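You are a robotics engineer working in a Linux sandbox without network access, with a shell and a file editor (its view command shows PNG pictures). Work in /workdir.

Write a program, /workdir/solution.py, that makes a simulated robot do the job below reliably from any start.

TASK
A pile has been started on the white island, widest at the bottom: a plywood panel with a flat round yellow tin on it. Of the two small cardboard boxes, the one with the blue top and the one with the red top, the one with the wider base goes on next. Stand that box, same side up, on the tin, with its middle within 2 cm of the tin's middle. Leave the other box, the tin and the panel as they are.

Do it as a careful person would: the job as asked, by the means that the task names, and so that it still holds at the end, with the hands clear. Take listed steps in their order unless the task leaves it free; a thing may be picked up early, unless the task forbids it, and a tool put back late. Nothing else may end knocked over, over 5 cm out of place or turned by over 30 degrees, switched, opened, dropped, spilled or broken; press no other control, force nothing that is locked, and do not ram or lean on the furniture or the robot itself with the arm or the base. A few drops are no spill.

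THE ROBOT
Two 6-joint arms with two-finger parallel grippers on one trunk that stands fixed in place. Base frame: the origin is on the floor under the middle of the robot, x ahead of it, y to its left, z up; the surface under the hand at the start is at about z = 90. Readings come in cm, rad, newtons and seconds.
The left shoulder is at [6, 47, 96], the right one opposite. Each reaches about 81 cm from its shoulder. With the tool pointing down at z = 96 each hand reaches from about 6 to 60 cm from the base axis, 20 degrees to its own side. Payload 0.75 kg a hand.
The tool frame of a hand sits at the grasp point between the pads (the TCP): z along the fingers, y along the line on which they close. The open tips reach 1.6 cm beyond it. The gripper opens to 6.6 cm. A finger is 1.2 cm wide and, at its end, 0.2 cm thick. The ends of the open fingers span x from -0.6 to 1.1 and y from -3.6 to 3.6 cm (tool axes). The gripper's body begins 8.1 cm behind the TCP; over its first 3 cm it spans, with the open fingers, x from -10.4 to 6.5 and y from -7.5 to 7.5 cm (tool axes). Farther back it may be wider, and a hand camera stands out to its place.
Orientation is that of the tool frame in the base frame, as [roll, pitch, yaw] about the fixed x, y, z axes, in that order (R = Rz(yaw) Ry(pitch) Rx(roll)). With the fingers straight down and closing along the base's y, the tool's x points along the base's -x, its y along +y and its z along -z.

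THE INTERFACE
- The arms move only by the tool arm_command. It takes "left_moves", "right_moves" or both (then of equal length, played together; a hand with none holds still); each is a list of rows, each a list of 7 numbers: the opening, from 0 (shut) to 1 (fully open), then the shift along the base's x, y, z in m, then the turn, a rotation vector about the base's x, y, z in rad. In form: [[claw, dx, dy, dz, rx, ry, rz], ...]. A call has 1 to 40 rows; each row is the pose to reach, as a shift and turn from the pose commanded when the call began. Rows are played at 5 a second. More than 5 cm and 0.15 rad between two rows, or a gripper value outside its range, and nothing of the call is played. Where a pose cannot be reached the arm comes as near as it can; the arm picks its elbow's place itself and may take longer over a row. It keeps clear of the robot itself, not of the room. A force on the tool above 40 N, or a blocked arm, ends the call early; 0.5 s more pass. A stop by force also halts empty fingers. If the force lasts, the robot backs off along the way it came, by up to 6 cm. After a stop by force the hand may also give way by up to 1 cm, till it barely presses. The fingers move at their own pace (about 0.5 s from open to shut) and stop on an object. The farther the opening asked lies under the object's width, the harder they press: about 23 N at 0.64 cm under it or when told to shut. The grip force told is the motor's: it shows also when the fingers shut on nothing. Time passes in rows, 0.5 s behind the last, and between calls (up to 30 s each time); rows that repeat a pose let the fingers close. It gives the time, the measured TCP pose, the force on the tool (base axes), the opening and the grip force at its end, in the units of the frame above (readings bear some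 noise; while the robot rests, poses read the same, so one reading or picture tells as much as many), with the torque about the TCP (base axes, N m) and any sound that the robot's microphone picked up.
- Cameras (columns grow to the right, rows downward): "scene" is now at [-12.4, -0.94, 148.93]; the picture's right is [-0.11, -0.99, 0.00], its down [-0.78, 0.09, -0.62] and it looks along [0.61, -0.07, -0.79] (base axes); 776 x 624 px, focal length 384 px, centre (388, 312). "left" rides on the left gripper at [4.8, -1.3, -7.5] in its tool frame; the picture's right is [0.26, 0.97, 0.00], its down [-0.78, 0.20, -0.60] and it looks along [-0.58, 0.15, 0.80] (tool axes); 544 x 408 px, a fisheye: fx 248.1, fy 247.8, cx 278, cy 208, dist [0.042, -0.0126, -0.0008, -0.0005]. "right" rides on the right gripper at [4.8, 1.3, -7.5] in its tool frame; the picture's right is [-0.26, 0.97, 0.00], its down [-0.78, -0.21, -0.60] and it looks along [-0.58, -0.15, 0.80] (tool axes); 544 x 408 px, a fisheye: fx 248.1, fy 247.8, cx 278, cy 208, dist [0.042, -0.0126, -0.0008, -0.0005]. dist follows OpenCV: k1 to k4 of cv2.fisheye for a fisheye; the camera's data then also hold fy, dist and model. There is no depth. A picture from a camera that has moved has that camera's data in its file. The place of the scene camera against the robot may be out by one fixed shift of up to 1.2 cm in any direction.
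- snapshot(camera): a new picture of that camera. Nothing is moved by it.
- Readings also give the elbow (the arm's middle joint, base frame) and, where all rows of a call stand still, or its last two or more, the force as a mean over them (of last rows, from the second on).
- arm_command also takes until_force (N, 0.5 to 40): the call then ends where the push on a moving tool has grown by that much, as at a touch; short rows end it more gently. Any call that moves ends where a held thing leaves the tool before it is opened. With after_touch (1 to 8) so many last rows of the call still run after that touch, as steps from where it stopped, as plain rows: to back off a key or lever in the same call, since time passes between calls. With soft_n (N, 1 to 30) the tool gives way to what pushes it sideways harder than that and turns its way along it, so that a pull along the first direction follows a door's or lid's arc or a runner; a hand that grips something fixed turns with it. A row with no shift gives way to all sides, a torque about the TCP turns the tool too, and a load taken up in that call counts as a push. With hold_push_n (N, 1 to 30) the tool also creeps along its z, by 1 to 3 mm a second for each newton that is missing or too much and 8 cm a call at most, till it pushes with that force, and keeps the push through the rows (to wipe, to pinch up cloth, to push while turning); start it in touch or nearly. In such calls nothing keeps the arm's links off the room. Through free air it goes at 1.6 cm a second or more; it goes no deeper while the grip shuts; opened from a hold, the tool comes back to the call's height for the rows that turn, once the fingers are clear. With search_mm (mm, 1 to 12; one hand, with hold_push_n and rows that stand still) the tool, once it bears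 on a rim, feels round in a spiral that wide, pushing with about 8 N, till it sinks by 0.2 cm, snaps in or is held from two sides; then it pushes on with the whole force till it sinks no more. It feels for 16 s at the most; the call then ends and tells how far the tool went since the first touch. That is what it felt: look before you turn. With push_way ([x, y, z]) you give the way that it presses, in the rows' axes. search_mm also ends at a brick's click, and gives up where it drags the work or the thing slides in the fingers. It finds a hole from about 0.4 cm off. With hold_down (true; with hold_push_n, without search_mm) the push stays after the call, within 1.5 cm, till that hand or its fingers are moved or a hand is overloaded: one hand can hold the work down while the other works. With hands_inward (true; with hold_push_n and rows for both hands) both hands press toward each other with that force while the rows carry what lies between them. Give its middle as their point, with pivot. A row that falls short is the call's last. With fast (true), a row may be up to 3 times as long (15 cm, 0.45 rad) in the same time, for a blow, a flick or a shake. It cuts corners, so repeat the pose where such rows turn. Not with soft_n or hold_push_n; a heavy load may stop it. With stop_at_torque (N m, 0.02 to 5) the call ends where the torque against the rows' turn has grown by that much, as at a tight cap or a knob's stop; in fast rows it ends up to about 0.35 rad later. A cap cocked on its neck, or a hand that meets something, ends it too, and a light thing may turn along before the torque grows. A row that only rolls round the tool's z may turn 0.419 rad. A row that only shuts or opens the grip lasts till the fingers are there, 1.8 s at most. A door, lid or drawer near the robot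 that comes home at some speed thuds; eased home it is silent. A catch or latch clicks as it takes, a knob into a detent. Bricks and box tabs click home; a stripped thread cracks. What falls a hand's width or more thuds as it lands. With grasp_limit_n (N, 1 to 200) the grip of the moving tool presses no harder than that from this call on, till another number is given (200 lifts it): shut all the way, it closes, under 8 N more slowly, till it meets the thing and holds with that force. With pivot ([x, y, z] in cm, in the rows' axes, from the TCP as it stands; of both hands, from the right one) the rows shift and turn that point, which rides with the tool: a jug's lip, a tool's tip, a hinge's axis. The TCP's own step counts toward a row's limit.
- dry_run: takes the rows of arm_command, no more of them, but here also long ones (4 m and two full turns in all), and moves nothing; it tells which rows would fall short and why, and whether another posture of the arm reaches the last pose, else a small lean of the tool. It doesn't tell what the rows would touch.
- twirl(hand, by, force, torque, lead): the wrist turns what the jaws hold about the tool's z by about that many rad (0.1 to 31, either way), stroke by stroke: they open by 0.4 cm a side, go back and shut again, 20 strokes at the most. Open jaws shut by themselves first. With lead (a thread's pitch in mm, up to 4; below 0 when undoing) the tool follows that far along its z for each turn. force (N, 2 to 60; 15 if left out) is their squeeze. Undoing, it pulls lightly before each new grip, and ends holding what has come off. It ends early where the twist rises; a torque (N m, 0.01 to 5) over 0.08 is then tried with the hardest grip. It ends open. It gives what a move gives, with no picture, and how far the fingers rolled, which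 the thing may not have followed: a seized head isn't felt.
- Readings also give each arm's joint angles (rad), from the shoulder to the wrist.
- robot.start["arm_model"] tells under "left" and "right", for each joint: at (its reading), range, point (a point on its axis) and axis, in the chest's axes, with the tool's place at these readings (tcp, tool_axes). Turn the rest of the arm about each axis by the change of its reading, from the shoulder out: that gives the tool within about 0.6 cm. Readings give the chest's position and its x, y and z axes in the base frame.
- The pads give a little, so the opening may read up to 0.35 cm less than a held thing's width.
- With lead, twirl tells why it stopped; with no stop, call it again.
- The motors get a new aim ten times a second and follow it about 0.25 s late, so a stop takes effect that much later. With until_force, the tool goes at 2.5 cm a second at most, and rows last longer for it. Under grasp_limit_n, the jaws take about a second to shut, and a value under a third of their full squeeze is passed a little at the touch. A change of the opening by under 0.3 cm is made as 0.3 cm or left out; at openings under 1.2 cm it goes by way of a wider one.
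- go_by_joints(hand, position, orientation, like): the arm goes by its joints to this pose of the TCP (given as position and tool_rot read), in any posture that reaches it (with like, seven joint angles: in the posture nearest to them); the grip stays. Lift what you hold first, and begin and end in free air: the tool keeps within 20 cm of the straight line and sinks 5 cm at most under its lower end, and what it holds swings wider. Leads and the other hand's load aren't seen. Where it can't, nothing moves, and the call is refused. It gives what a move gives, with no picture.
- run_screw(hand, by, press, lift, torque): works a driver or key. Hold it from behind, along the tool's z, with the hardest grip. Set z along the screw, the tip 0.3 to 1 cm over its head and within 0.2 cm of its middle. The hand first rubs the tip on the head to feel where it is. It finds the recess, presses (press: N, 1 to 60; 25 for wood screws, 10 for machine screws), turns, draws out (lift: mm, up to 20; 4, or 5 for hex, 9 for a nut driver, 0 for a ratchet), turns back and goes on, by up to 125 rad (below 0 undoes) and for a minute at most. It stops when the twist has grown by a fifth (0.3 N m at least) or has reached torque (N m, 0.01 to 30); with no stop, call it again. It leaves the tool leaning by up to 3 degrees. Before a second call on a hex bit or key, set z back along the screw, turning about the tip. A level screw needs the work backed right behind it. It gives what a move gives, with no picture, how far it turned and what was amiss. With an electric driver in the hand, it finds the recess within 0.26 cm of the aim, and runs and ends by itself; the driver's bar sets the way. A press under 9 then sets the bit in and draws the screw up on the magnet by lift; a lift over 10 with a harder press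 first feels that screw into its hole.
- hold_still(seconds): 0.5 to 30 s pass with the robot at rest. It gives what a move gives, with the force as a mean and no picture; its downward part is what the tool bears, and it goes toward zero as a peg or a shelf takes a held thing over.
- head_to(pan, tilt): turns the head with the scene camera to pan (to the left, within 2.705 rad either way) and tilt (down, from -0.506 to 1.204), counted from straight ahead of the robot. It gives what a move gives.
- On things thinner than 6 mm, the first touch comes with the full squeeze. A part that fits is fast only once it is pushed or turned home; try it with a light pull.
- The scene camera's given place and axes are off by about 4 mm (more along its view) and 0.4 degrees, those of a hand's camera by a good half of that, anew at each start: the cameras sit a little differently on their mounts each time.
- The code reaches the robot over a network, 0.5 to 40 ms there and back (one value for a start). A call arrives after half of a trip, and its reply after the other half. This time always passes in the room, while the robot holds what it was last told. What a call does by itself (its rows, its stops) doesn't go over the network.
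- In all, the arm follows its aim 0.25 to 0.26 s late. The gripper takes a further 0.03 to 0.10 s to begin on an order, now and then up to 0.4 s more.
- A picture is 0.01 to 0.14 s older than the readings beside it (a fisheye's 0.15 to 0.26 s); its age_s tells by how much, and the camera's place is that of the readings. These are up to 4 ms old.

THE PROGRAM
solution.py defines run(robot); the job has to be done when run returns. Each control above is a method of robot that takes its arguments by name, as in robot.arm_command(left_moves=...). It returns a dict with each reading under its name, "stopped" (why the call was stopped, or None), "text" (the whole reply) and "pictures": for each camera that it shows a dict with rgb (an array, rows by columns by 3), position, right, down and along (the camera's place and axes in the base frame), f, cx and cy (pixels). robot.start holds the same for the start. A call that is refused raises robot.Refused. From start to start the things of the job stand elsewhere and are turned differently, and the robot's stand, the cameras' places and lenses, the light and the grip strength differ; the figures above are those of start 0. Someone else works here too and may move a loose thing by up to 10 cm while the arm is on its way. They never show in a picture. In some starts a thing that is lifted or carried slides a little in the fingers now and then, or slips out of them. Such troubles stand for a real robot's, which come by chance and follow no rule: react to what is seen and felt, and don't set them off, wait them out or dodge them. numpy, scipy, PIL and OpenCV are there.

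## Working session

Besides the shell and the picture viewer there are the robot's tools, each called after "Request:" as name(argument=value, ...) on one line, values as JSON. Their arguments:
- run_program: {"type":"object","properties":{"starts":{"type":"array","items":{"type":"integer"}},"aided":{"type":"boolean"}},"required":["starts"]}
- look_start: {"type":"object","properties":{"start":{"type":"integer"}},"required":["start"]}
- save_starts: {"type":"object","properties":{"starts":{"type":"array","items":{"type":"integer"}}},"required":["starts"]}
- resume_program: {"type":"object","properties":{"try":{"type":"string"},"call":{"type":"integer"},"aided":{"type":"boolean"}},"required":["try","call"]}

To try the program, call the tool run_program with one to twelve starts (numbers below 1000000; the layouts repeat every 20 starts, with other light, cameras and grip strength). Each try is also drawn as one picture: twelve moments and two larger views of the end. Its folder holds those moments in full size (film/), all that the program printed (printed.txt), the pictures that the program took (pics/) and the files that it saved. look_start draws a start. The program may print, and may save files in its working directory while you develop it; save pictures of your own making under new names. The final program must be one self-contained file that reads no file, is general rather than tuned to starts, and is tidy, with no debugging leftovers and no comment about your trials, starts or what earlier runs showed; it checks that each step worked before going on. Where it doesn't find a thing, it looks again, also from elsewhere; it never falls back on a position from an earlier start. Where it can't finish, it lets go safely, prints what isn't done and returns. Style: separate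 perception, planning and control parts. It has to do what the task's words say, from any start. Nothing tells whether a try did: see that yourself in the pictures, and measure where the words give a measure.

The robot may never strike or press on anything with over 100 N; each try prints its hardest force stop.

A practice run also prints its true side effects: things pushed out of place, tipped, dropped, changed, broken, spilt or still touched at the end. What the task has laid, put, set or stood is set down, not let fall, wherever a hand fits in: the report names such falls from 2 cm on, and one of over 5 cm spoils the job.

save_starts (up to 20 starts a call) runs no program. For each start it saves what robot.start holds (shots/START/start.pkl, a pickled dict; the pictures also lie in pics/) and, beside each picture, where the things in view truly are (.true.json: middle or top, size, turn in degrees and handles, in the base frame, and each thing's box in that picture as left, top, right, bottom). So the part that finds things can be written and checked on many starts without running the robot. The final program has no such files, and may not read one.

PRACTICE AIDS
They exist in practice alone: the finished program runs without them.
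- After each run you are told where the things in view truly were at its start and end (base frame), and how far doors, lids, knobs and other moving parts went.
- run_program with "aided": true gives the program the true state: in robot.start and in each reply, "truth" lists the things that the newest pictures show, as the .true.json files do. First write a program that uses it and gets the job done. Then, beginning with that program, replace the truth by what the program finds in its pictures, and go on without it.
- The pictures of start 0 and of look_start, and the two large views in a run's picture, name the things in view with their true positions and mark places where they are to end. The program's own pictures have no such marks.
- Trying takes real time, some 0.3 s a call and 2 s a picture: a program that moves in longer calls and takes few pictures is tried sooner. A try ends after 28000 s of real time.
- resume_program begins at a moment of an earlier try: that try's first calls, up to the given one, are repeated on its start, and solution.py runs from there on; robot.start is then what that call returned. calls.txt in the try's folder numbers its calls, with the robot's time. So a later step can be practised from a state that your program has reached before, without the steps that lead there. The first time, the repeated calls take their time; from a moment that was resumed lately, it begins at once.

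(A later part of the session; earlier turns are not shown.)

View /workdir/dev/h.png

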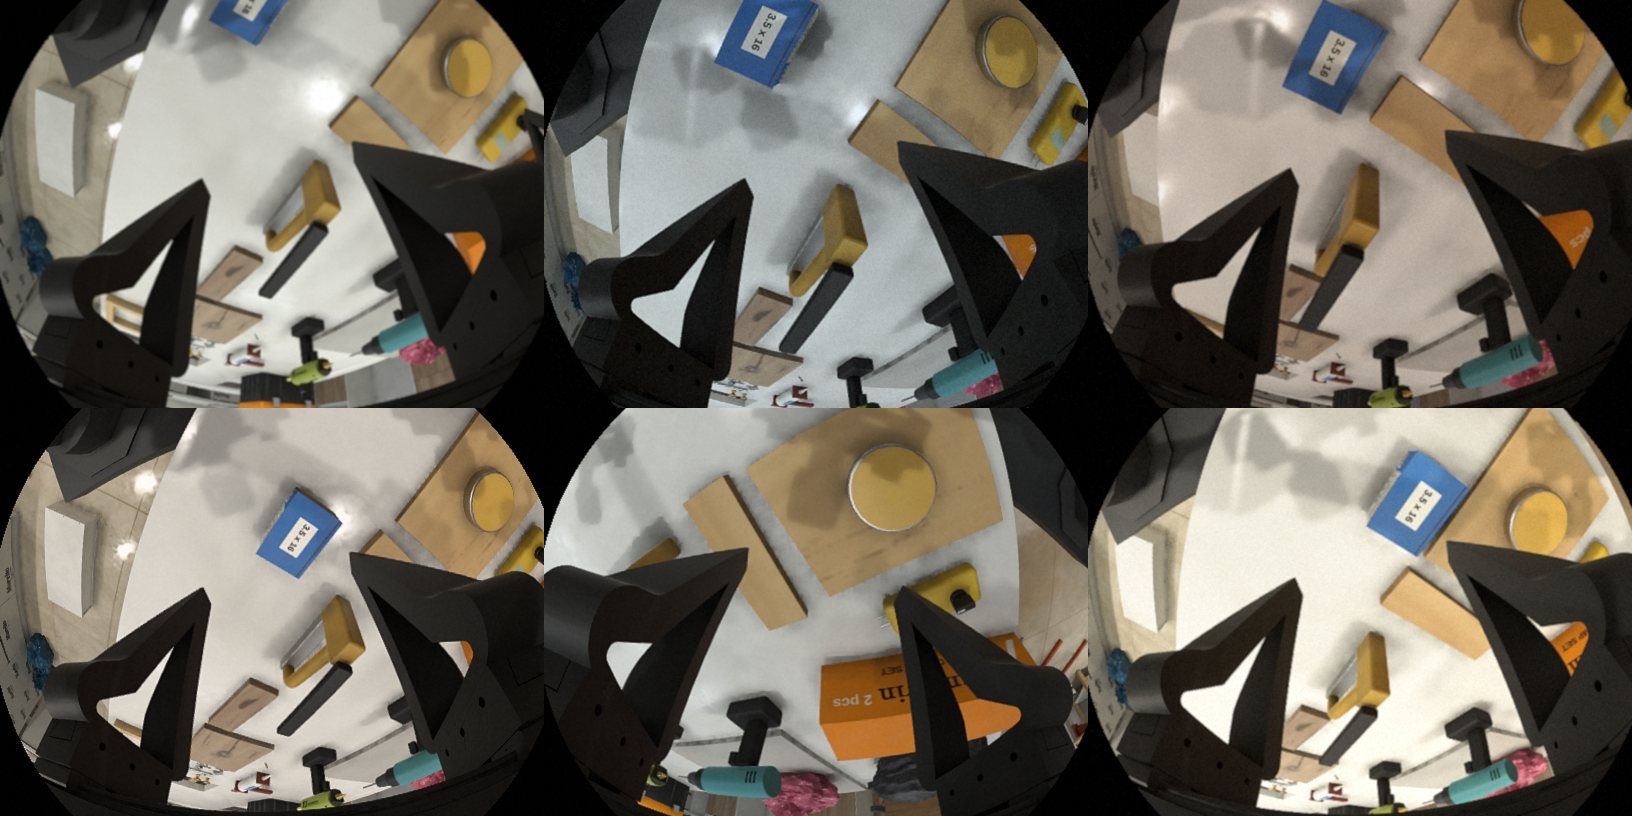

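```bash
cd /workdir; cat > solution.py <<'E'
import numpy as np, pickle
from scipy.spatial.transform import Rotation as Rot
np.set_printoptions(precision=2,suppress=True)
def tool(head,tilt,top=1):
    h=np.array([np.cos(head),np.sin(head),0]); z=np.sin(tilt)*h+np.cos(tilt)*np.array([0,0,-1.]); x=np.cos(tilt)*h+np.sin(tilt)*np.array([0,0,1.])
    if not top: x=-x
    return np.c_[x,np.cross(z,x),z]
def run(robot):
    log=[]; st={'r':robot.start}
    def keep(r,tag):
        st['r']=r; log.append((tag,r)); return r
    def pose(s): return np.array(st['r'][s+'_position']),Rot.from_euler('xyz',st['r'][s+'_tool_rot']).as_matrix()
    def move(s,p,R,claw=1,step=3,tag='',hold=0,**kw):
        p0,R0=pose(s); d=np.array(p)-p0; w=Rot.from_matrix(R@R0.T).as_rotvec()
        n=int(max(1,np.ceil(np.linalg.norm(d)/step),np.ceil(np.linalg.norm(w)/.12)))
        rows=[[claw,*(d*k/n/100),*(w*k/n)] for k in list(range(1,n+1))+[n]*hold]
        r=keep(robot.arm_command(**{s+'_moves':rows},**kw),tag)
        p1,R1=pose(s); print(tag,'cmd',d,'err',p1-p,np.degrees(Rot.from_matrix(R1@R.T).as_rotvec()),'F',r[s+'_wrist_force'],r['stopped'],list(r['pictures']),r['clock'],r[s+'_joint angles'])
        return r
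    T={t['name']:t for t in robot.start['truth']}
    b=np.array(T['16 mm screw box']['centre'])
    p,R=pose('left'); r=move('left',[22,32,118],R,tag='park'); print(r['text'])
    r=keep(robot.head_to(pan=0,tilt=1.05),'head'); print(r['text'],list(r['pictures']))
    p,R=pose('right'); move('right',[p[0],p[1],116],R,tag='up')
    G=tool(np.radians(135),np.radians(32))
    move('right',[b[0],b[1],110],G,tag='hover')
    move('right',[b[0],b[1],110],G,tag='hover2')
    move('right',[b[0],b[1],103],G,tag='low')
    move('right',[b[0],b[1],103],G,tag='low2')
    move('right',[b[0],b[1],99],G,tag='low3')
    y=G[:,1]
    for k,s in enumerate([.2,.2,.2,.2,.2,-.2,-.2,-.2,-.2,-.2,-.2,-.2,.5,.5,-.5,-.5]):
        p,R=pose('right'); move('right',p+s*y,R,tag=f'lat{k}'); print('    moved',(pose('right')[0]-p)@y)
    r=keep(robot.snapshot(camera='right'),'snap'); print(r['text'],list(r['pictures']))
    t=np.array(T['wax tin']['centre'])
    move('right',[b[0],b[1],106],G,tag='up')
    G2=tool(np.radians(100),np.radians(32))
    move('right',[t[0],t[1],104],G2,tag='tin')
    move('right',[t[0],t[1],100],G2,tag='tin2')
    pickle.dump(log,open('log.pkl','wb'))
E
```

```text
(no output)
```

Request:
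run_program(starts=[0], aided=true)

```text
start 0: the program crashed; ended at 21 s after 25 calls; force stops 0; side effects: none; picture: runs/002_start0/film.png
truly, at the start (base frame, cm): 16 mm screw box middle [15.0, -11.7, 92.5], turned -45.0 degrees; wax tin middle [24.7, 8.5, 92.2], turned -135.0 degrees; staple gun lever middle [45.9, -21.0, 103.0], turned to -0.0 degrees (shut 0.0, open 22.0); staple gun middle [44.9, -20.1, 95.5], turned -132.0 degrees; plywood back middle [24.7, 8.5, 90.6], turned -43.0 degrees; plywood cleat middle [37.8, -3.9, 90.9], turned -138.0 degrees; moisture meter switch middle [33.1, 21.8, 94.1], turned to 0.0 degrees (shut 0.0, open 90.0); moisture meter middle [35.9, 19.3, 91.4], turned -132.0 degrees; cover cap box middle [5.7, 0.0, 94.2], turned -135.0 degrees; clamp carton middle [51.1, 31.8, 95.5], turned -60.0 degrees; cordless drill middle [72.1, 0.0, 99.6], turned 41.0 degrees; oak rail middle [64.0, -39.2, 90.9], turned -47.0 degrees
truly, at the end (base frame, cm): 16 mm screw box middle [15.0, -11.7, 92.5], turned -45.0 degrees; wax tin middle [24.7, 8.5, 92.2], turned -135.0 degrees; cover cap box middle [5.7, 0.0, 94.2], turned -135.0 degrees; plywood back middle [24.7, 8.5, 90.6], turned -43.0 degrees; plywood cleat middle [37.8, -3.9, 90.9], turned -138.0 degrees; moisture meter switch middle [33.1, 21.8, 94.1], turned to 0.0 degrees (shut 0.0, open 90.0); staple gun middle [44.9, -20.1, 95.5], turned -132.0 degrees; moisture meter middle [35.9, 19.3, 91.4], turned -132.0 degrees; staple gun lever middle [45.9, -21.0, 103.0], turned to -0.0 degrees (shut 0.0, open 22.0); clamp carton middle [51.1, 31.8, 95.5], turned -60.0 degrees
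truly, parts that move: staple gun lever turns from 0 (shut) to 22 (open) degrees: -0 at the start, -0 to -0 on the way, -0 at the end; moisture meter switch turns from 0 (shut) to 90 (open) degrees: 0 at the start, 0 to 0 on the way, 0 at the end
[1.031, -0.021, 0.0, 1.948, 0.597, 1.148, 1.581]
    moved -0.007071067811865323
lat7 cmd [-0.14 -0.14  0.  ] err [ 0.1   0.07 -0.1 ] [-0.22  0.06  0.01] F [6.1, 7.8, 3.3] None [] 15.7 [1.031, -0.023, 0.0, 1.951, 0.597, 1.148, 1.581]
    moved -0.07778174593052108
lat8 cmd [-0.14 -0.14  0.  ] err [-0.01  0.02 -0.15] [-0.17  0.17  0.15] F [7.6, 10.2, 2.8] None [] 16.4 [1.033, -0.023, 0.0, 1.957, 0.597, 1.148, 1.58]
    moved -0.19091883092036752
lat9 cmd [-0.14 -0.14  0.  ] err [ 0.01 -0.03 -0.25] [-0.43  0.19 -0.02] F [9.0, 13.8, 2.1] None [] 17.1 [1.033, -0.023, 0.0, 1.965, 0.597, 1.147, 1.58]
    moved -0.21213203435596348
lat10 cmd [-0.14 -0.14  0.  ] err [-0.01 -0.09 -0.14] [-0.1   0.1  -0.02] F [10.2, 14.1, 1.2] None [] 17.8 [1.035, -0.028, 0.0, 1.976, 0.597, 1.145, 1.58]
    moved -0.2687005768508886
lat11 cmd [-0.14 -0.14  0.  ] err [-0.02  0.02  0.12] [ 0.03 -0.03  0.08] F [10.5, 14.3, 1.9] None [] 18.5 [1.037, -0.035, 0.0, 1.981, 0.597, 1.145, 1.581]
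    moved -0.19798989873223283
lat12 cmd [0.35 0.35 0.  ] err [-0.32 -0.35 -0.02] [ 0.03 -0.03 -0.14] F [-4.3, -4.4, -6.3] None [] 19.2 [1.037, -0.035, 0.0, 1.981, 0.597, 1.145, 1.581]
    moved 0.021213203435595972
lat13 cmd [0.35 0.35 0.  ] err [-0.09  0.03  0.54] [ 0.71 -0.47  0.01] F [-8.0, -10.6, -5.3] None [] 20.0 [1.035, -0.035, 0.0, 1.963, 0.597, 1.147, 1.583]
    moved 0.45254833995938953
lat14 cmd [-0.35 -0.35  0.  ] err [0.36 0.34 0.  ] [0. 0. 0.] F [5.8, 7.5, 3.4] None [] 20.7 [1.035, -0.035, 0.0, 1.963, 0.597, 1.147, 1.581]
    moved 1.2564763140907788e-15
lat15 cmd [-0.35 -0.35  0.  ] err [ 0.1   0.04 -0.47] [-0.6   0.36  0.13] F [7.5, 12.4, 1.9] None [] 21.4 [1.037, -0.035, 0.0, 1.979, 0.597, 1.145, 1.581]
    moved -0.39597979746446693
taken ['right']
Traceback (most recent call last):
  File "solution.py", line 36, in run
    move('right',[b[0],b[1],106],G,tag='up')
    ~~~~^^^^^^^^^^^^^^^^^^^^^^^^^^^^^^^^^^^^
  File "solution.py", line 14, in move
    p0,R0=pose(s); d=np.array(p)-p0; w=Rot.from_matrix(R@R0.T).as_rotvec()
          ~~~~^^^
  File "solution.py", line 12, in pose
    def pose(s): return np.array(st['r'][s+'_position']),Rot.from_euler('xyz',st['r'][s+'_tool_rot']).as_matrix()
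                                 ~~~~~~~^^^^^^^^^^^^^^^
KeyError: 'right_position'
```

```bash
cd /workdir; ls runs/002_start0 runs/002_start0/*/; head -60 runs/002_start0/printed.txt | cut -c1-260
```

```text
runs/002_start0:
calls.txt
film
film.png
pics
printed.txt
solution.py

runs/002_start0/film/:
00_0s.png
01_0s.png
02_6s.png
03_6s.png
04_6s.png
05_12s.png
06_12s.png
07_17s.png
08_17s.png
09_17s.png
10_21s.png
11_21s.png

runs/002_start0/pics/:
000_left.json
000_left.png
000_right.json
000_right.png
000_scene.json
000_scene.png
028_right.json
028_right.png
park cmd [-6.   24.31  5.73] err [ 0.12 -0.1   0.56] [-0.52 -0.4   0.07] F [5.2, -6.8, 7.5] None [] 2.4 [0.754, -0.367, 0.0, 1.511, 0.0, 1.998, 0.752]
clock: 2.4
left_position: [22.12, 31.9, 118.56]
left_tool_rot: [3.14, 0.0, -3.141]
left_wrist_force: [5.2, -6.8, 7.5]
left_torque: [-0.27, -0.34, 0.06]
left_gripper_width: 6.59
left_grip_force: 0.2
left_joint angles: [0.754, -0.367, 0.0, 1.511, 0.0, 1.998, 0.752]
left_elbow: [2.2, 50.61, 126.11]
right_position: [31.48, -16.31, 110.13]
right_tool_rot: [-3.133, -0.007, -3.138]
right_wrist_force: [2.2, 2.7, 2.2]
right_torque: [-0.07, -0.01, 0.01]
right_gripper_width: 6.59
right_grip_force: 0.0
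right_joint angles: [0.878, 0.159, 0.0, 1.23, 0.0, 1.765, 0.874]
right_elbow: [12.81, -38.8, 124.71]
left joints allow a turn about the tool's z of: [3.665, -2.269]
chest position: [-0.0, 0.01, 95.99]
chest axes: [[1.0, 0.0, 0.0], [0.0, 1.0, 0.0], [0.0, 0.0, 1.0]]
head pan, tilt: [-0.113, 0.904]
clock: 3.5
left_position: [22.09, 32.0, 118.53]
left_tool_rot: [3.14, -0.002, -3.141]
left_wrist_force: [6.1, -7.2, 7.3]
left_torque: [-0.28, -0.35, 0.05]
left_gripper_width: 6.59
left_grip_force: 0.1
left_joint angles: [0.75, -0.368, 0.0, 1.513, 0.0, 2.0, 0.75]
left_elbow: [2.2, 50.61, 126.11]
right_position: [31.48, -16.32, 110.12]
right_tool_rot: [-3.133, -0.007, -3.138]
right_wrist_force: [1.9, 2.3, 2.3]
right_torque: [-0.07, -0.05, -0.06]
right_gripper_width: 6.59
right_grip_force: 0.0
right_joint angles: [0.878, 0.159, 0.0, 1.23, 0.0, 1.765, 0.874]
right_elbow: [12.81, -38.8, 124.71]
chest position: [-0.0, 0.01, 95.99]
chest axes: [[1.0, 0.0, 0.0], [0.0, 1.0, 0.0], [0.0, 0.0, 1.0]]
head pan, tilt: [-0.002, 1.049] []
up cmd [0.   0.   5.88] err [-0.13 -0.21  0.34] [ 0.29 -0.17 -0.12] F [-14.6, -16.2, -16.5] None [] 4.4 [0.876, 0.22, 0.0, 0.927, 0.002, 1.998, 0.874]
hover cmd [-16.35   4.83  -6.34] err [ 0.45  0.31 -0.64] [-2.05 -0.33  0.03] F [9.1, 13.7, 7.2] None [] 6.5 [1.04, -0.087, 0.0, 1.653, 0.52, 1.466, 1.803]
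hover2 cmd [-0.45 -0.31  0.64] err [-0.22  0.05 -0.08] [ 0.22 -0.02 -0.01] F [8.9, 14.8, 7.5] None [] 7.2 [1.042, -0.124, 0.0, 1.684, 0.546, 1.442, 1.792]
low cmd [ 0.22 -0.05 -6.92] err [-0.27 -0.33  0.8 ] [ 0.97 -0.44 -0.24] F [3.8, 6.7, 5.8] None [] 8.3 [1.037, -0.126, 0.0, 1.894, 0.572, 1.255, 1.672]
low2 cmd [ 0.27  0.33 -0.8 ] err [-0.05 -0.18  0.19] [ 0.56 -0.03 -0.16] F [-2.7, -2.1, 3.0] None [] 9.0 [1.031, -0.108, 0.0, 1.895, 0.578, 1.25, 1.66]
low3 cmd [ 0.05  0.18 -4.19] err [0.23 0.14 0.21] [ 0.29 -0.17 -0.21] F [2.0, 1.1, 7.1] None [] 10.0 [1.033, -0.059, 0.0, 1.976, 0.6, 1.141, 1.587]
lat0 cmd [0.14 0.14 0.  ] err [-0.18 -0.13 -0.44] [-0.55  0.15  0.14] F [-6.3, -9.2, -3.1] None [] 10.7 [1.035, -0.047, 0.0, 1.976, 0.599, 1.14, 1.585]
    moved -0.02121320343559721
lat1 cmd [0.14 0.14 0.  ] err [-0.13 -0.06 -0.11] [-0.17  0.17  0.15] F [-7.9, -13.2, -4.2] None [] 11.4 [1.035, -0.042, 0.0, 1.972, 0.599, 1.143, 1.585]
    moved 0.06363961030678918
lat2 cmd [0.14 0.14 0.  ] err [-0.04  0.02  0.02] [0.   0.   0.11] F [-8.4, -12.5, -4.8] None [] 12.1 [1.035, -0.035, 0.0, 1.965, 0.599, 1.143, 1.585]
    moved 0.18384776310850345
lat3 cmd [0.14 0.14 0.  ] err [0.06 0.08 0.07] [ 0.07 -0.07 -0.06] F [-8.8, -13.1, -4.2] None [] 12.8 [1.033, -0.028, 0.0, 1.955, 0.597, 1.147, 1.585]
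    moved 0.29698484809834985
lat4 cmd [0.14 0.14 0.  ] err [-0.06 -0.05 -0.07] [0. 0. 0.] F [-9.1, -12.5, -3.8] None [] 13.5 [1.031, -0.023, 0.0, 1.95, 0.597, 1.147, 1.583]
    moved 0.12020815280171301
lat5 cmd [-0.14 -0.14  0.  ] err [0.19 0.17 0.03] [0. 0. 0.] F [-3.5, -6.3, -2.0] None [] 14.2 [1.031, -0.023, 0.0, 1.948, 0.597, 1.148, 1.583]
    moved 0.056568542494923844
```

View /workdir/runs/002_start0/film.png

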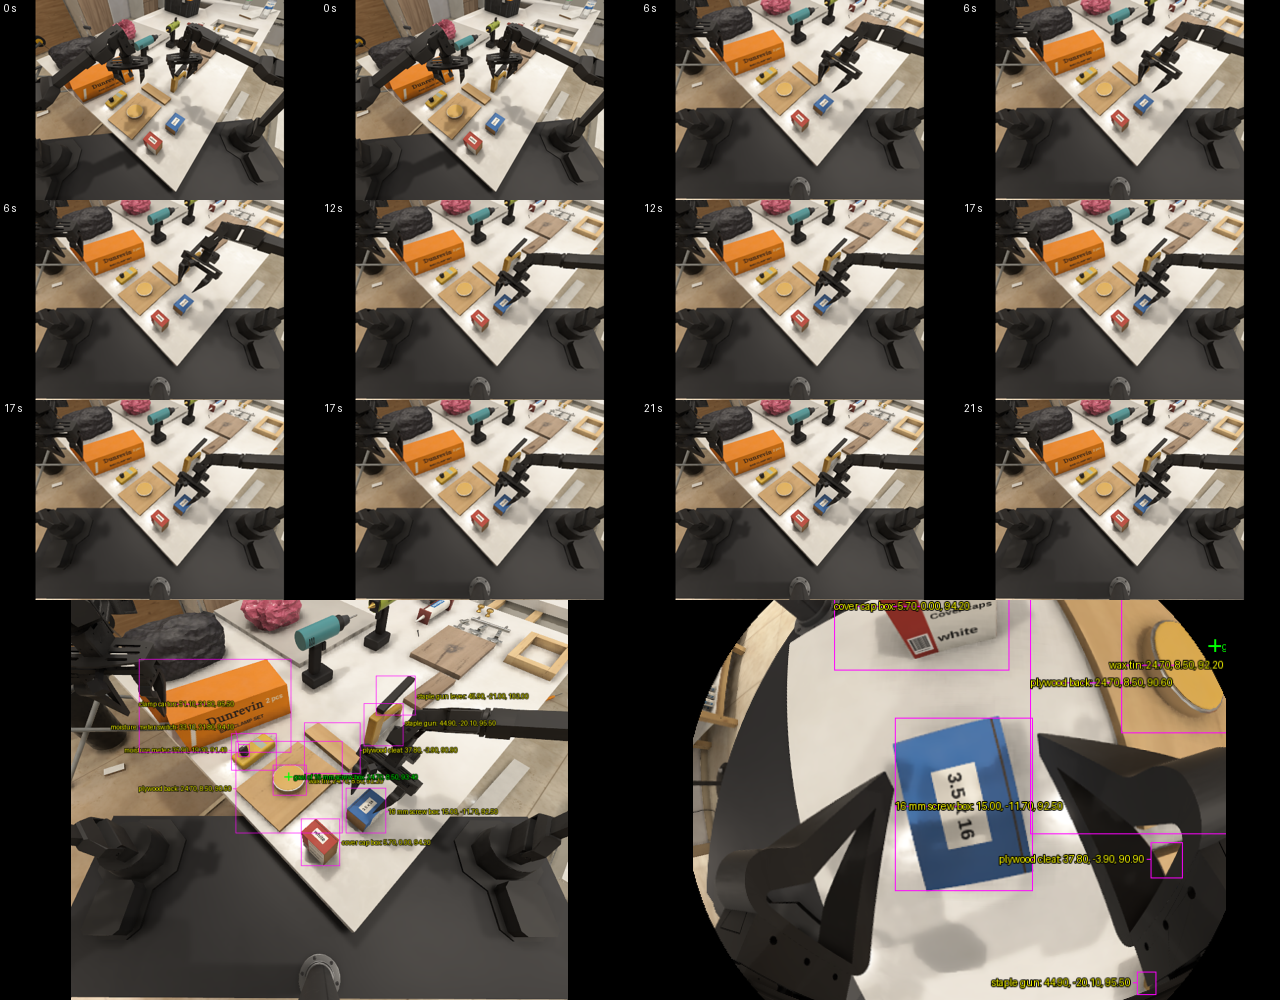

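```bash
cd /workdir; cat runs/002_start0/pics/028_right.json; echo; cat runs/002_start0/calls.txt | head -8 | cut -c1-200; cat > dev/fing.py <<'E'
import numpy as np, cv2, json, pickle
from PIL import Image
from scipy.spatial.transform import Rotation as Rot
np.set_printoptions(precision=3,suppress=True)
def proj(p,P):
    Q=(np.array(P)-p['position'])@np.c_[p['right'],p['down'],p['along']]
    r=np.hypot(Q[:,0],Q[:,1]); t=np.arctan2(r,Q[:,2]); k=p['dist']; td=t*(1+k[0]*t**2+k[1]*t**4+k[2]*t**6+k[3]*t**8)
    return np.c_[p['f']*td*Q[:,0]/r+p['cx'],p['fy']*td*Q[:,1]/r+p['cy']]
tiles=[]
for s in range(20):
    d=pickle.load(open(f'shots/{s}/start.pkl','rb')); p=d['pictures']['right']
    R=Rot.from_euler('xyz',d['right_tool_rot']).as_matrix(); t=np.array(d['right_position'])
    if s<6: print(s,(p['position']-t)@R,p['right']@R,p['along']@R,p['f'],p['cx'],p['cy'],p['dist'],d['right_gripper_width'])
    row=[]
    for sg in (-1,1):
        uv=proj(p,[t+R@[x,sg*3.3,1.6] for x in (-.6,.6)])
        c=np.round(uv.mean(0)).astype(int); crop=p['rgb'][c[1]-25:c[1]+35,c[0]-30:c[0]+30]
        crop=(255*(crop/255.)**.6).astype(np.uint8)
        crop=cv2.resize(crop,None,fx=4,fy=4,interpolation=cv2.INTER_CUBIC)
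        for u in uv: cv2.circle(crop,tuple(np.round((u-c+[30.5,25.5])*4).astype(int)),2,(255,0,0),-1)
        row.append(crop)
    tiles.append(np.hstack(row))
Image.fromarray(np.vstack([np.hstack(tiles[i*3:i*3+3]) for i in range(4)])).save('dev/f.png')
E
python3 dev/fing.py; python3 -c "
from PIL import Image
import numpy as np
a=np.array(Image.open('runs/002_start0/pics/028_right.png').convert('RGB'))
Image.fromarray((255*(a/255.)**.6).astype('uint8')).resize((1088,816),Image.BICUBIC).save('dev/g.png')"
```

```text
{"position": [15.94, -10.52, 107.0], "right": [0.8319, 0.5335, -0.1524], "down": [0.5505, -0.828, 0.1065], "along": [-0.0693, -0.1725, -0.9826], "f": 248.1, "cx": 278.0, "cy": 208.0, "fy": 247.8, "dist": [0.042, -0.0126, -0.0008, -0.0005], "model": "fisheye", "age_s": 0.226}
1 2.4 s arm_command
2 3.5 s head_to
3 4.4 s arm_command
4 6.5 s arm_command
5 7.2 s arm_command
6 8.3 s arm_command
7 9.0 s arm_command
8 10.0 s arm_command
0 [ 4.767  1.243 -7.428] [-0.255  0.967 -0.001] [-0.578 -0.152  0.802] 248.1 278.0 208.0 [ 0.042 -0.013 -0.001 -0.001] 6.59
1 [ 4.741  1.281 -7.414] [-0.255  0.967 -0.001] [-0.577 -0.152  0.802] 248.1 278.0 208.0 [ 0.042 -0.013 -0.001 -0.001] 6.6
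2 [ 4.725  1.234 -7.453] [-0.258  0.966 -0.001] [-0.576 -0.153  0.803] 248.1 278.0 208.0 [ 0.042 -0.013 -0.001 -0.001] 6.6
3 [ 4.75   1.244 -7.428] [-0.255  0.967 -0.001] [-0.578 -0.152  0.802] 248.1 278.0 208.0 [ 0.042 -0.013 -0.001 -0.001] 6.6
4 [ 4.755  1.269 -7.425] [-0.254  0.967  0.   ] [-0.577 -0.152  0.803] 248.1 278.0 208.0 [ 0.042 -0.013 -0.001 -0.001] 6.59
5 [ 4.768  1.293 -7.405] [-0.258  0.966  0.001] [-0.576 -0.155  0.803] 248.1 278.0 208.0 [ 0.042 -0.013 -0.001 -0.001] 6.59
```

View /workdir/dev/f.png

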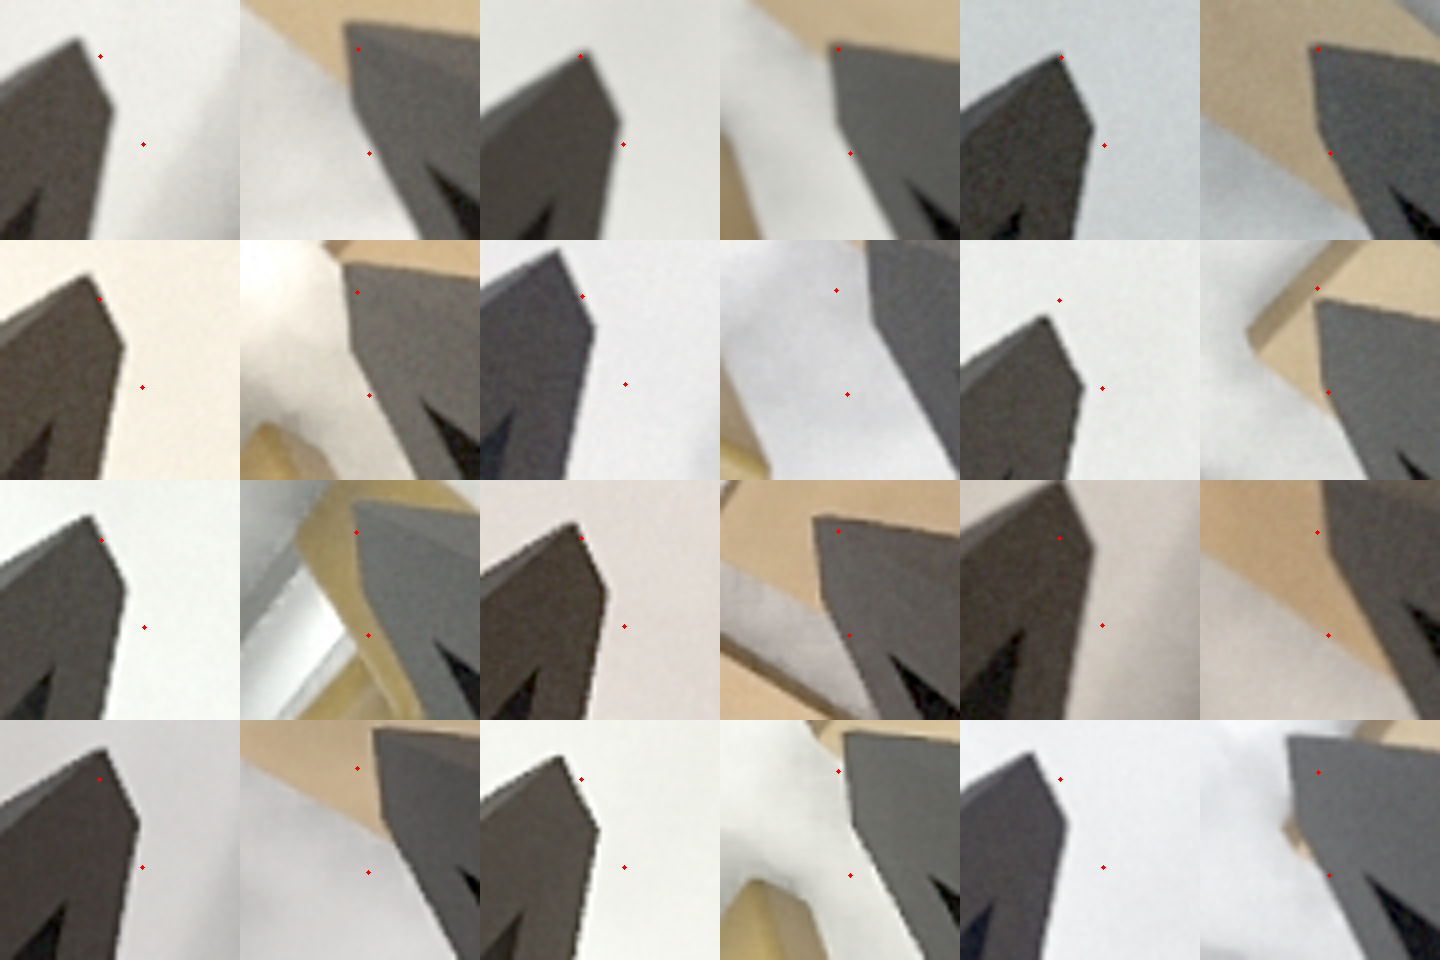

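View /workdir/dev/g.png

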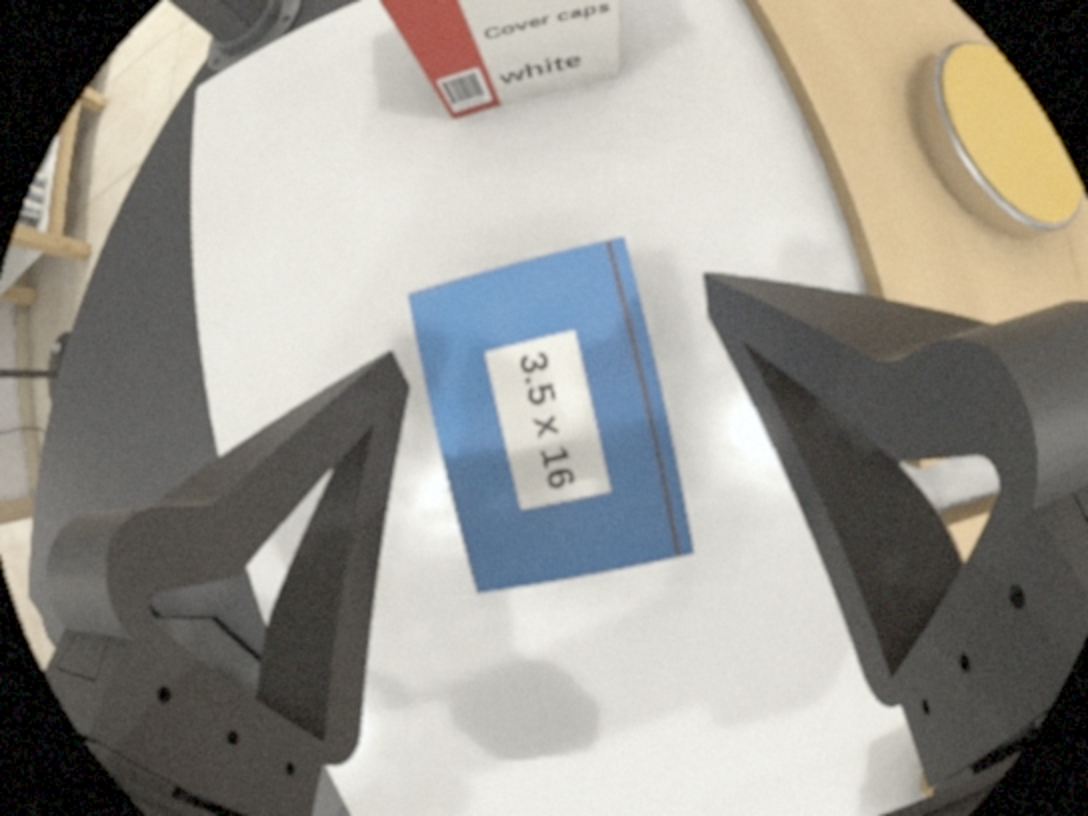

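```bash
cd /workdir; cat > dev/fingfit.py <<'E'
import numpy as np, cv2, pickle
from PIL import Image
from scipy.spatial.transform import Rotation as Rot
from scipy.optimize import least_squares
from scipy.ndimage import map_coordinates, gaussian_filter
np.set_printoptions(precision=3,suppress=True,linewidth=150)
def proj(p,Q):
    r=np.hypot(Q[...,0],Q[...,1]); t=np.arctan2(r,Q[...,2]); k=p['dist']; td=t*(1+k[0]*t**2+k[1]*t**4+k[2]*t**6+k[3]*t**8)
    return np.stack([p['f']*td*Q[...,0]/r+p['cx'],p['fy']*td*Q[...,1]/r+p['cy']],-1)
V=[]
for s in range(20):
    d=pickle.load(open(f'shots/{s}/start.pkl','rb'))
    for side in ('right','left'):
        p=d['pictures'][side]; R=Rot.from_euler('xyz',d[side+'_tool_rot']).as_matrix(); t=np.array(d[side+'_position'])
        V.append(dict(p=p,o=(p['position']-t)@R,A=R.T@np.c_[p['right'],p['down'],p['along']],g=gaussian_filter(np.log(p['rgb'].max(2)+15.),.8),side=side))
# shape: gap, x_lo, x_hi, ztip, C end x at z=-4, A end (x,y) at z=-1.4, A start dy
def segs(sh):
    g,x0,x1,z,cx,ax,ay,a0=sh; out=[]
    for sg in (-1,1):
        out+= [([x0,sg*g,z],[x1,sg*g,z],5,sg),([cx,sg*g,-4],[x0,sg*g,z],14,sg),([x1,sg*(g+a0),z],[ax,sg*(g+ay),-1.0],10,sg)]
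    P=[];T=[];S=[]
    for a,b,n,sg in out:
        a=np.array(a);b=np.array(b); f=(np.arange(n)+1)/(n+1); P+=list(a+f[:,None]*(b-a)); T+=[(b-a)/np.linalg.norm(b-a)]*n; S+=[sg]*n
    return np.array(P),np.array(T),np.array(S)
def px(v,P,c): return proj(v['p'],(P-v['o']-c[:3])@Rot.from_rotvec(c[3:]).as_matrix()@v['A'])
def normals(v,P,T,S,c):
    u=px(v,P,c); t=px(v,P+.01*T,c)-u; t/=np.linalg.norm(t,axis=1)[:,None]
    return u,np.c_[-t[:,1],t[:,0]]*-S[:,None]
def samp(g,u): return map_coordinates(g,[u[...,1],u[...,0]],order=1,mode='nearest')
sh=np.array([3.35,-.4,.5,1.6,-1.7,1.2,.9,.1])
v=V[2]
def bp(v,uv,y):
    p=v['p']; K=np.array([[p['f'],0,p['cx']],[0,p['fy'],p['cy']],[0,0,1]]); n=cv2.fisheye.undistortPoints(np.array([uv],float),K,p['dist'])[0]; r=np.c_[n,np.ones(len(n))]@v['A'].T
    return v['o']+r*((y-v['o'][1])/r[:,1])[:,None]
print(bp(V[0],[(196,176),(204,193),(178,370),(130,222)],-3.35),bp(V[0],[(353,137),(355,157),(436,343),(440,149)],3.35))
C=np.zeros((len(V),6))
P,T,S=segs(sh)
for i,v in enumerate(V):
    best=[]
    for dx in np.arange(-.8,.81,.08):
        for dy in np.arange(-.7,.71,.08):
            c=np.array([dx,dy,0,0,0,0]); u,n=normals(v,P,T,S,c); best.append((np.clip(samp(v['g'],u+3*n)-samp(v['g'],u-3*n),-.7,.7).mean(),dx,dy))
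    C[i,:2]=max(best)[1:]
for rad in (12,8,5,3,3):
    P,T,S=segs(sh); obs=[]
    for v,c in zip(V,C):
        u,n=normals(v,P,T,S,c); k=np.arange(-rad,rad+.1,.25); q=u[:,None]+k[None,:,None]*n[:,None]
        lin=np.exp(v['g'])
        G=samp(lin,q+n[:,None])-samp(lin,q-n[:,None]); Gl=samp(v['g'],q+n[:,None])-samp(v['g'],q-n[:,None]); G=G*(Gl>.15); j=G.argmax(1); obs.append((u+k[j][:,None]*n,n,G.max(1)>10))
    def f(x):
        P,_,_=segs(x[:8]); c=x[8:].reshape(-1,6)
        return np.concatenate([((px(v,P,ci)-o[0])*o[1]).sum(1)*o[2]/.5 for v,ci,o in zip(V,c,obs)]+[(c/[.2,.2,.2,.004,.004,.004]).ravel()*.5,[(x[3]-1.6)/.05]])
    r=least_squares(f,np.r_[sh,C.ravel()],loss='soft_l1',max_nfev=12); sh=r.x[:8]; C=r.x[8:].reshape(-1,6); print(sh,np.median(abs(r.fun[:-241]))*.5)
print(C[::2].mean(0),C[::2].std(0),C[1::2].mean(0),C[1::2].std(0)); print(np.mean([v['o'] for v in V[::2]],0))
ims=[]
P,T,S=segs(sh)
for i in (0,8,14,3):
    im=cv2.resize((255*(V[i]['p']['rgb']/255.)**.6).astype(np.uint8),None,fx=2,fy=2)
    for u in px(V[i],P,C[i]): cv2.circle(im,tuple(np.round((u+.5)*2).astype(int)),2,(255,0,0),-1)
    ims.append(im[200:750,200:900])
Image.fromarray(np.vstack([np.hstack(ims[:2]),np.hstack(ims[2:])])).save('dev/f.png')
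E
time python3 dev/fingfit.py
python3 -c "
from PIL import Image
import json
W=Image.new('RGB',(8*200,4*200))
for s in range(16):
    im=Image.open(f'shots/{s}/pics/000_scene.png').convert('RGB')
    for t in json.load(open(f'shots/{s}/pics/000_scene.true.json'))['things']:
        if 'box' in t['name']:
            b=t['box']; cx=(b[0]+b[2])//2; cy=(b[1]+b[3])//2
            W.paste(im.crop((cx-45,cy-45,cx+45,cy+45)).resize((200,200),Image.BICUBIC),((s%8)*200,(s//8*2+('cap' in t['name']))*200))
W.save('dev/g.png')"
```

```text
[[ 0.881 -3.35   1.46 ]
 [ 0.01  -3.35   1.428]
 [-1.446 -3.35  -5.536]
 [ 2.186 -3.35  -3.097]] [[ 0.669  3.35   2.049]
 [-0.304  3.35   2.122]
 [-0.906  3.35  -5.778]
 [ 2.95   3.35  -4.268]]
[ 3.316 -0.442  0.521  1.671 -1.617  1.169  0.888  0.097] 0.5626212604480363
[ 3.392 -0.63   0.506  2.011 -1.638  1.246  0.578 -0.262] 0.2966557849985735
[ 3.442 -0.709  0.414  2.181 -1.72   1.264  0.544 -0.145] 0.1644413093255568
[ 3.238 -0.158  0.876  1.615 -1.076  1.58   0.496 -0.055] 0.16968250711349445
[ 3.241 -0.164  0.883  1.61  -1.081  1.567  0.518 -0.104] 0.17485919557370005
[-0.045 -0.326 -0.035 -0.029 -0.002 -0.007] [0.212 0.102 0.249 0.005 0.006 0.003] [ 0.038  0.343 -0.012  0.025  0.001  0.006] [0.164 0.096 0.256 0.004 0.004 0.003]
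[ 4.769  1.268 -7.421]
real	0m22.941s
user	0m31.070s
sys	0m0.343s
```

View /workdir/dev/f.png

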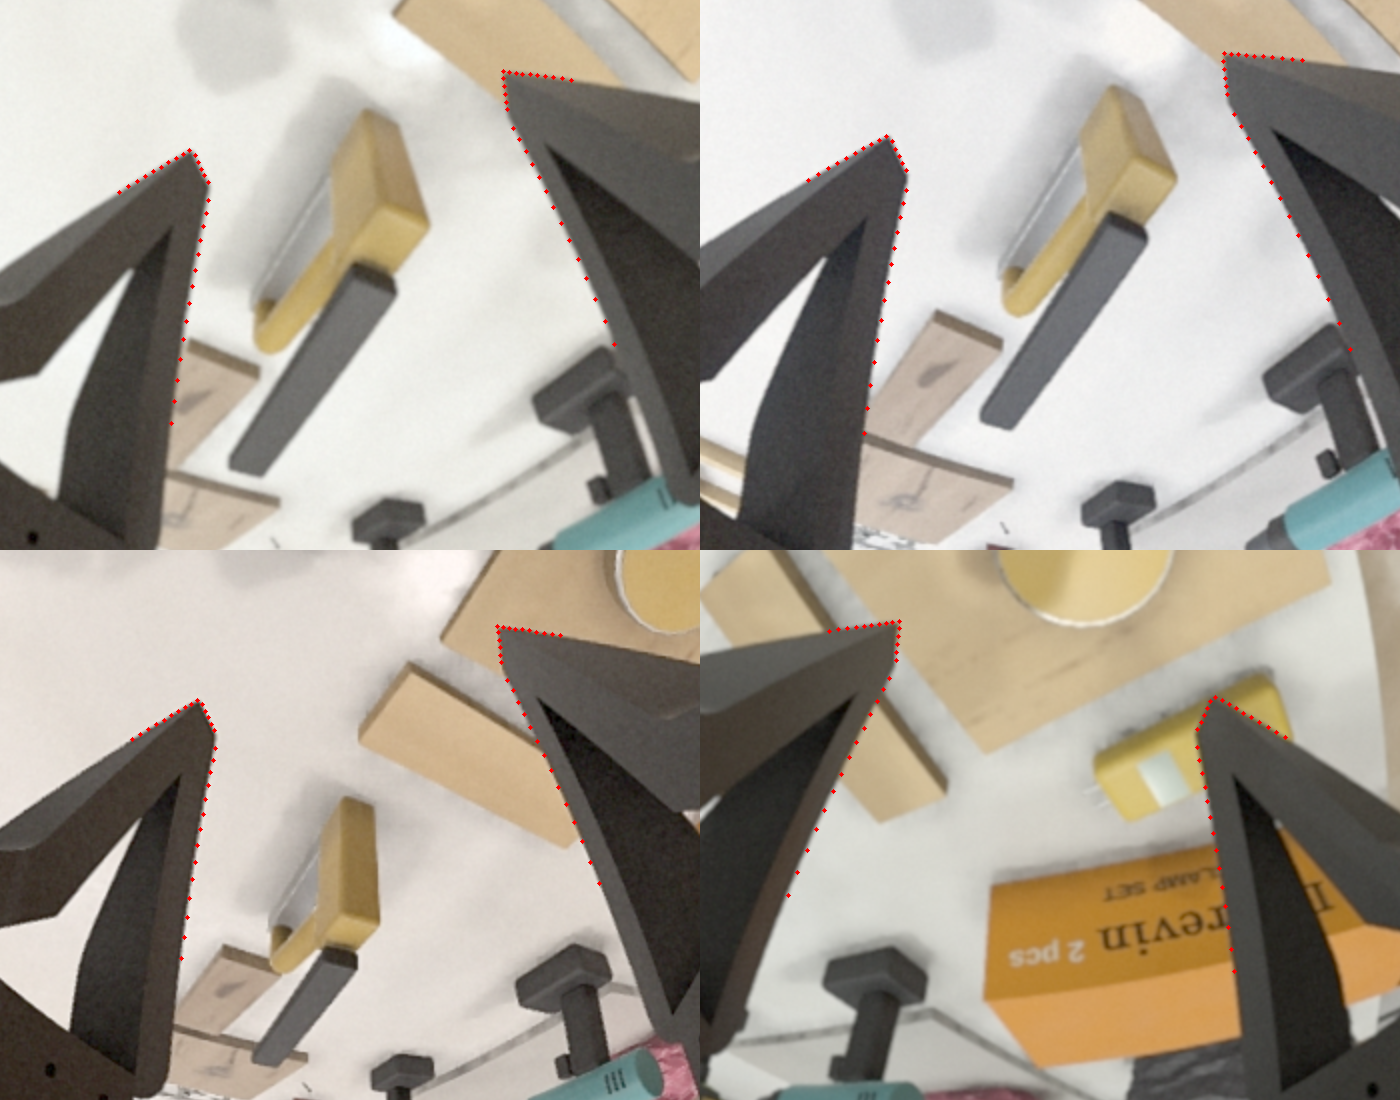

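View /workdir/dev/g.png

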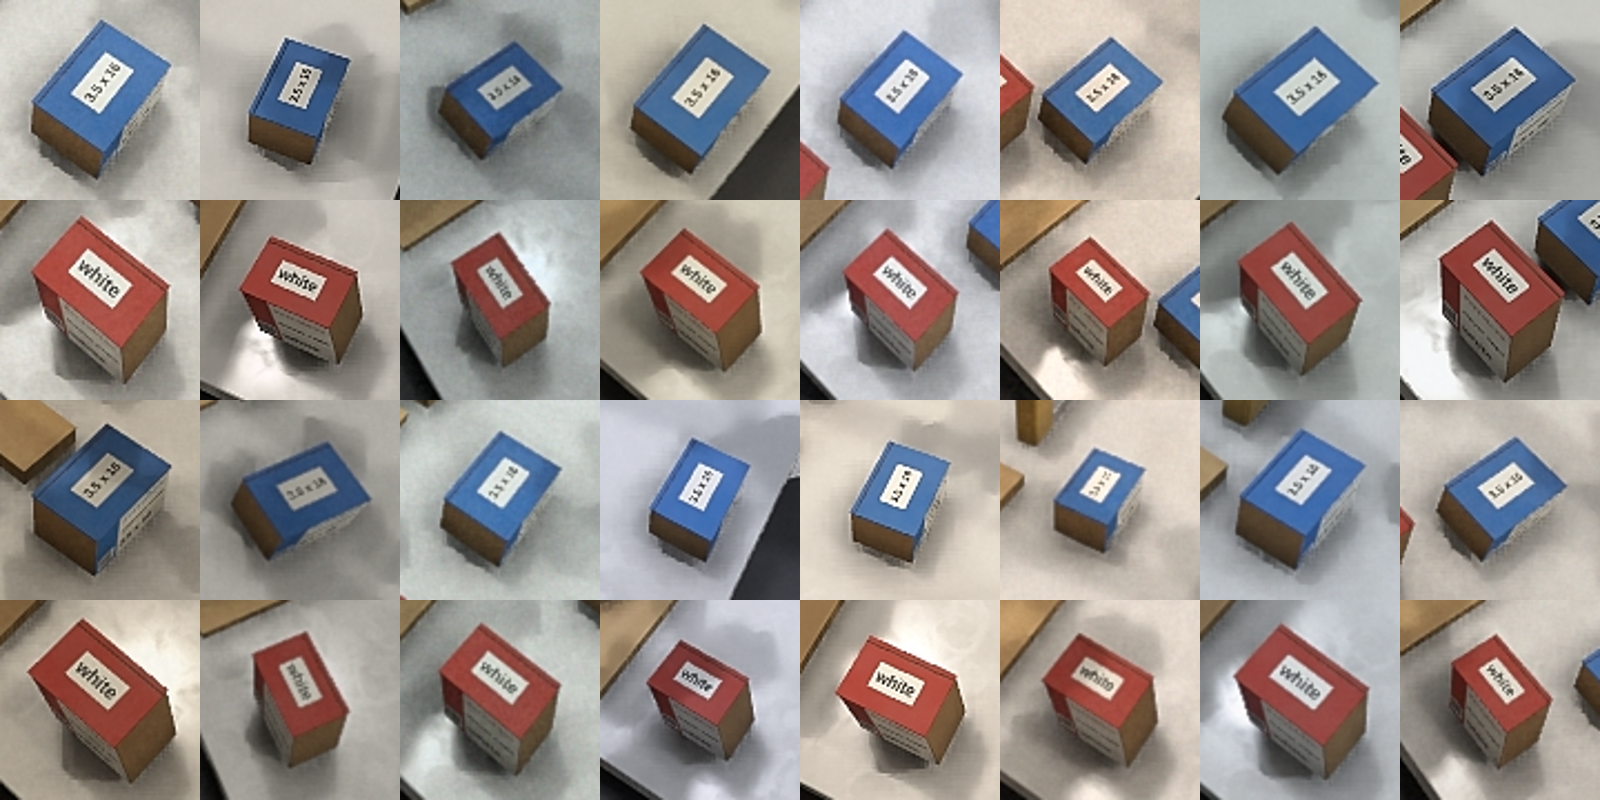

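```bash
cd /workdir; python3 - <<'E'
s=open('dev/fingfit.py').read()
s=s.replace("g,x0,x1,z,cx,ax,ay,a0=sh","g,x0,x1,z,cx,ax,ay,a0,cy,z1,g1=sh").replace("[cx,sg*g,-4]","[cx,sg*(g+cy),-4]").replace("[x1,sg*g,z],5","[x1,sg*(g+g1),z+z1],5").replace("[x1,sg*(g+a0),z]","[x1,sg*(g+a0),z+z1]")
s=s.replace("sh=np.array([3.35,-.4,.5,1.6,-1.7,1.2,.9,.1])","sh=np.array([3.35,-.4,.5,1.6,-1.7,1.2,.9,.1,0,0,0])").replace("x[:8]","x[:11]").replace("x[8:]","x[11:]").replace("[(x[3]-1.6)/.05]","[(x[3]-1.6)/.5,x[9]/.1,x[10]/.05]").replace("-241","-243").replace("(12,8,5,3,3)","(12,8,5,3,3,3)").replace("max_nfev=12","max_nfev=25")
open('dev/fingfit.py','w').write(s)
E
time python3 dev/fingfit.py | tail -8
```

```text
[ 3.157 -0.258  0.673  1.358 -2.082  1.203  1.076  0.168  0.47   0.061  0.028] 0.18226578709750207
[ 3.088  0.082  0.981  1.145 -1.738  1.442  1.111  0.275  0.497  0.015  0.008] 0.154354084047378
[ 3.172 -0.046  0.881  1.391 -1.967  1.379  1.255  0.26   0.528  0.017  0.009] 0.17127431619993674
[ 3.176 -0.052  0.874  1.397 -1.961  1.377  1.257  0.283  0.522  0.009  0.005] 0.1662424936490779
[ 3.157 -0.022  0.9    1.344 -1.909  1.39   1.229  0.267  0.514  0.011  0.007] 0.1819351227331967
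[ 3.176 -0.051  0.875  1.398 -1.953  1.381  1.244  0.275  0.518  0.012  0.007] 0.17422361684544385
[-0.058 -0.04  -0.011 -0.001 -0.001 -0.   ] [0.254 0.136 0.232 0.002 0.002 0.002] [ 0.049  0.068  0.021 -0.002  0.001 -0.   ] [0.192 0.12  0.24  0.002 0.002 0.003]
[ 4.769  1.268 -7.421]
real	0m33.230s
user	0m46.085s
sys	0m0.232s
```

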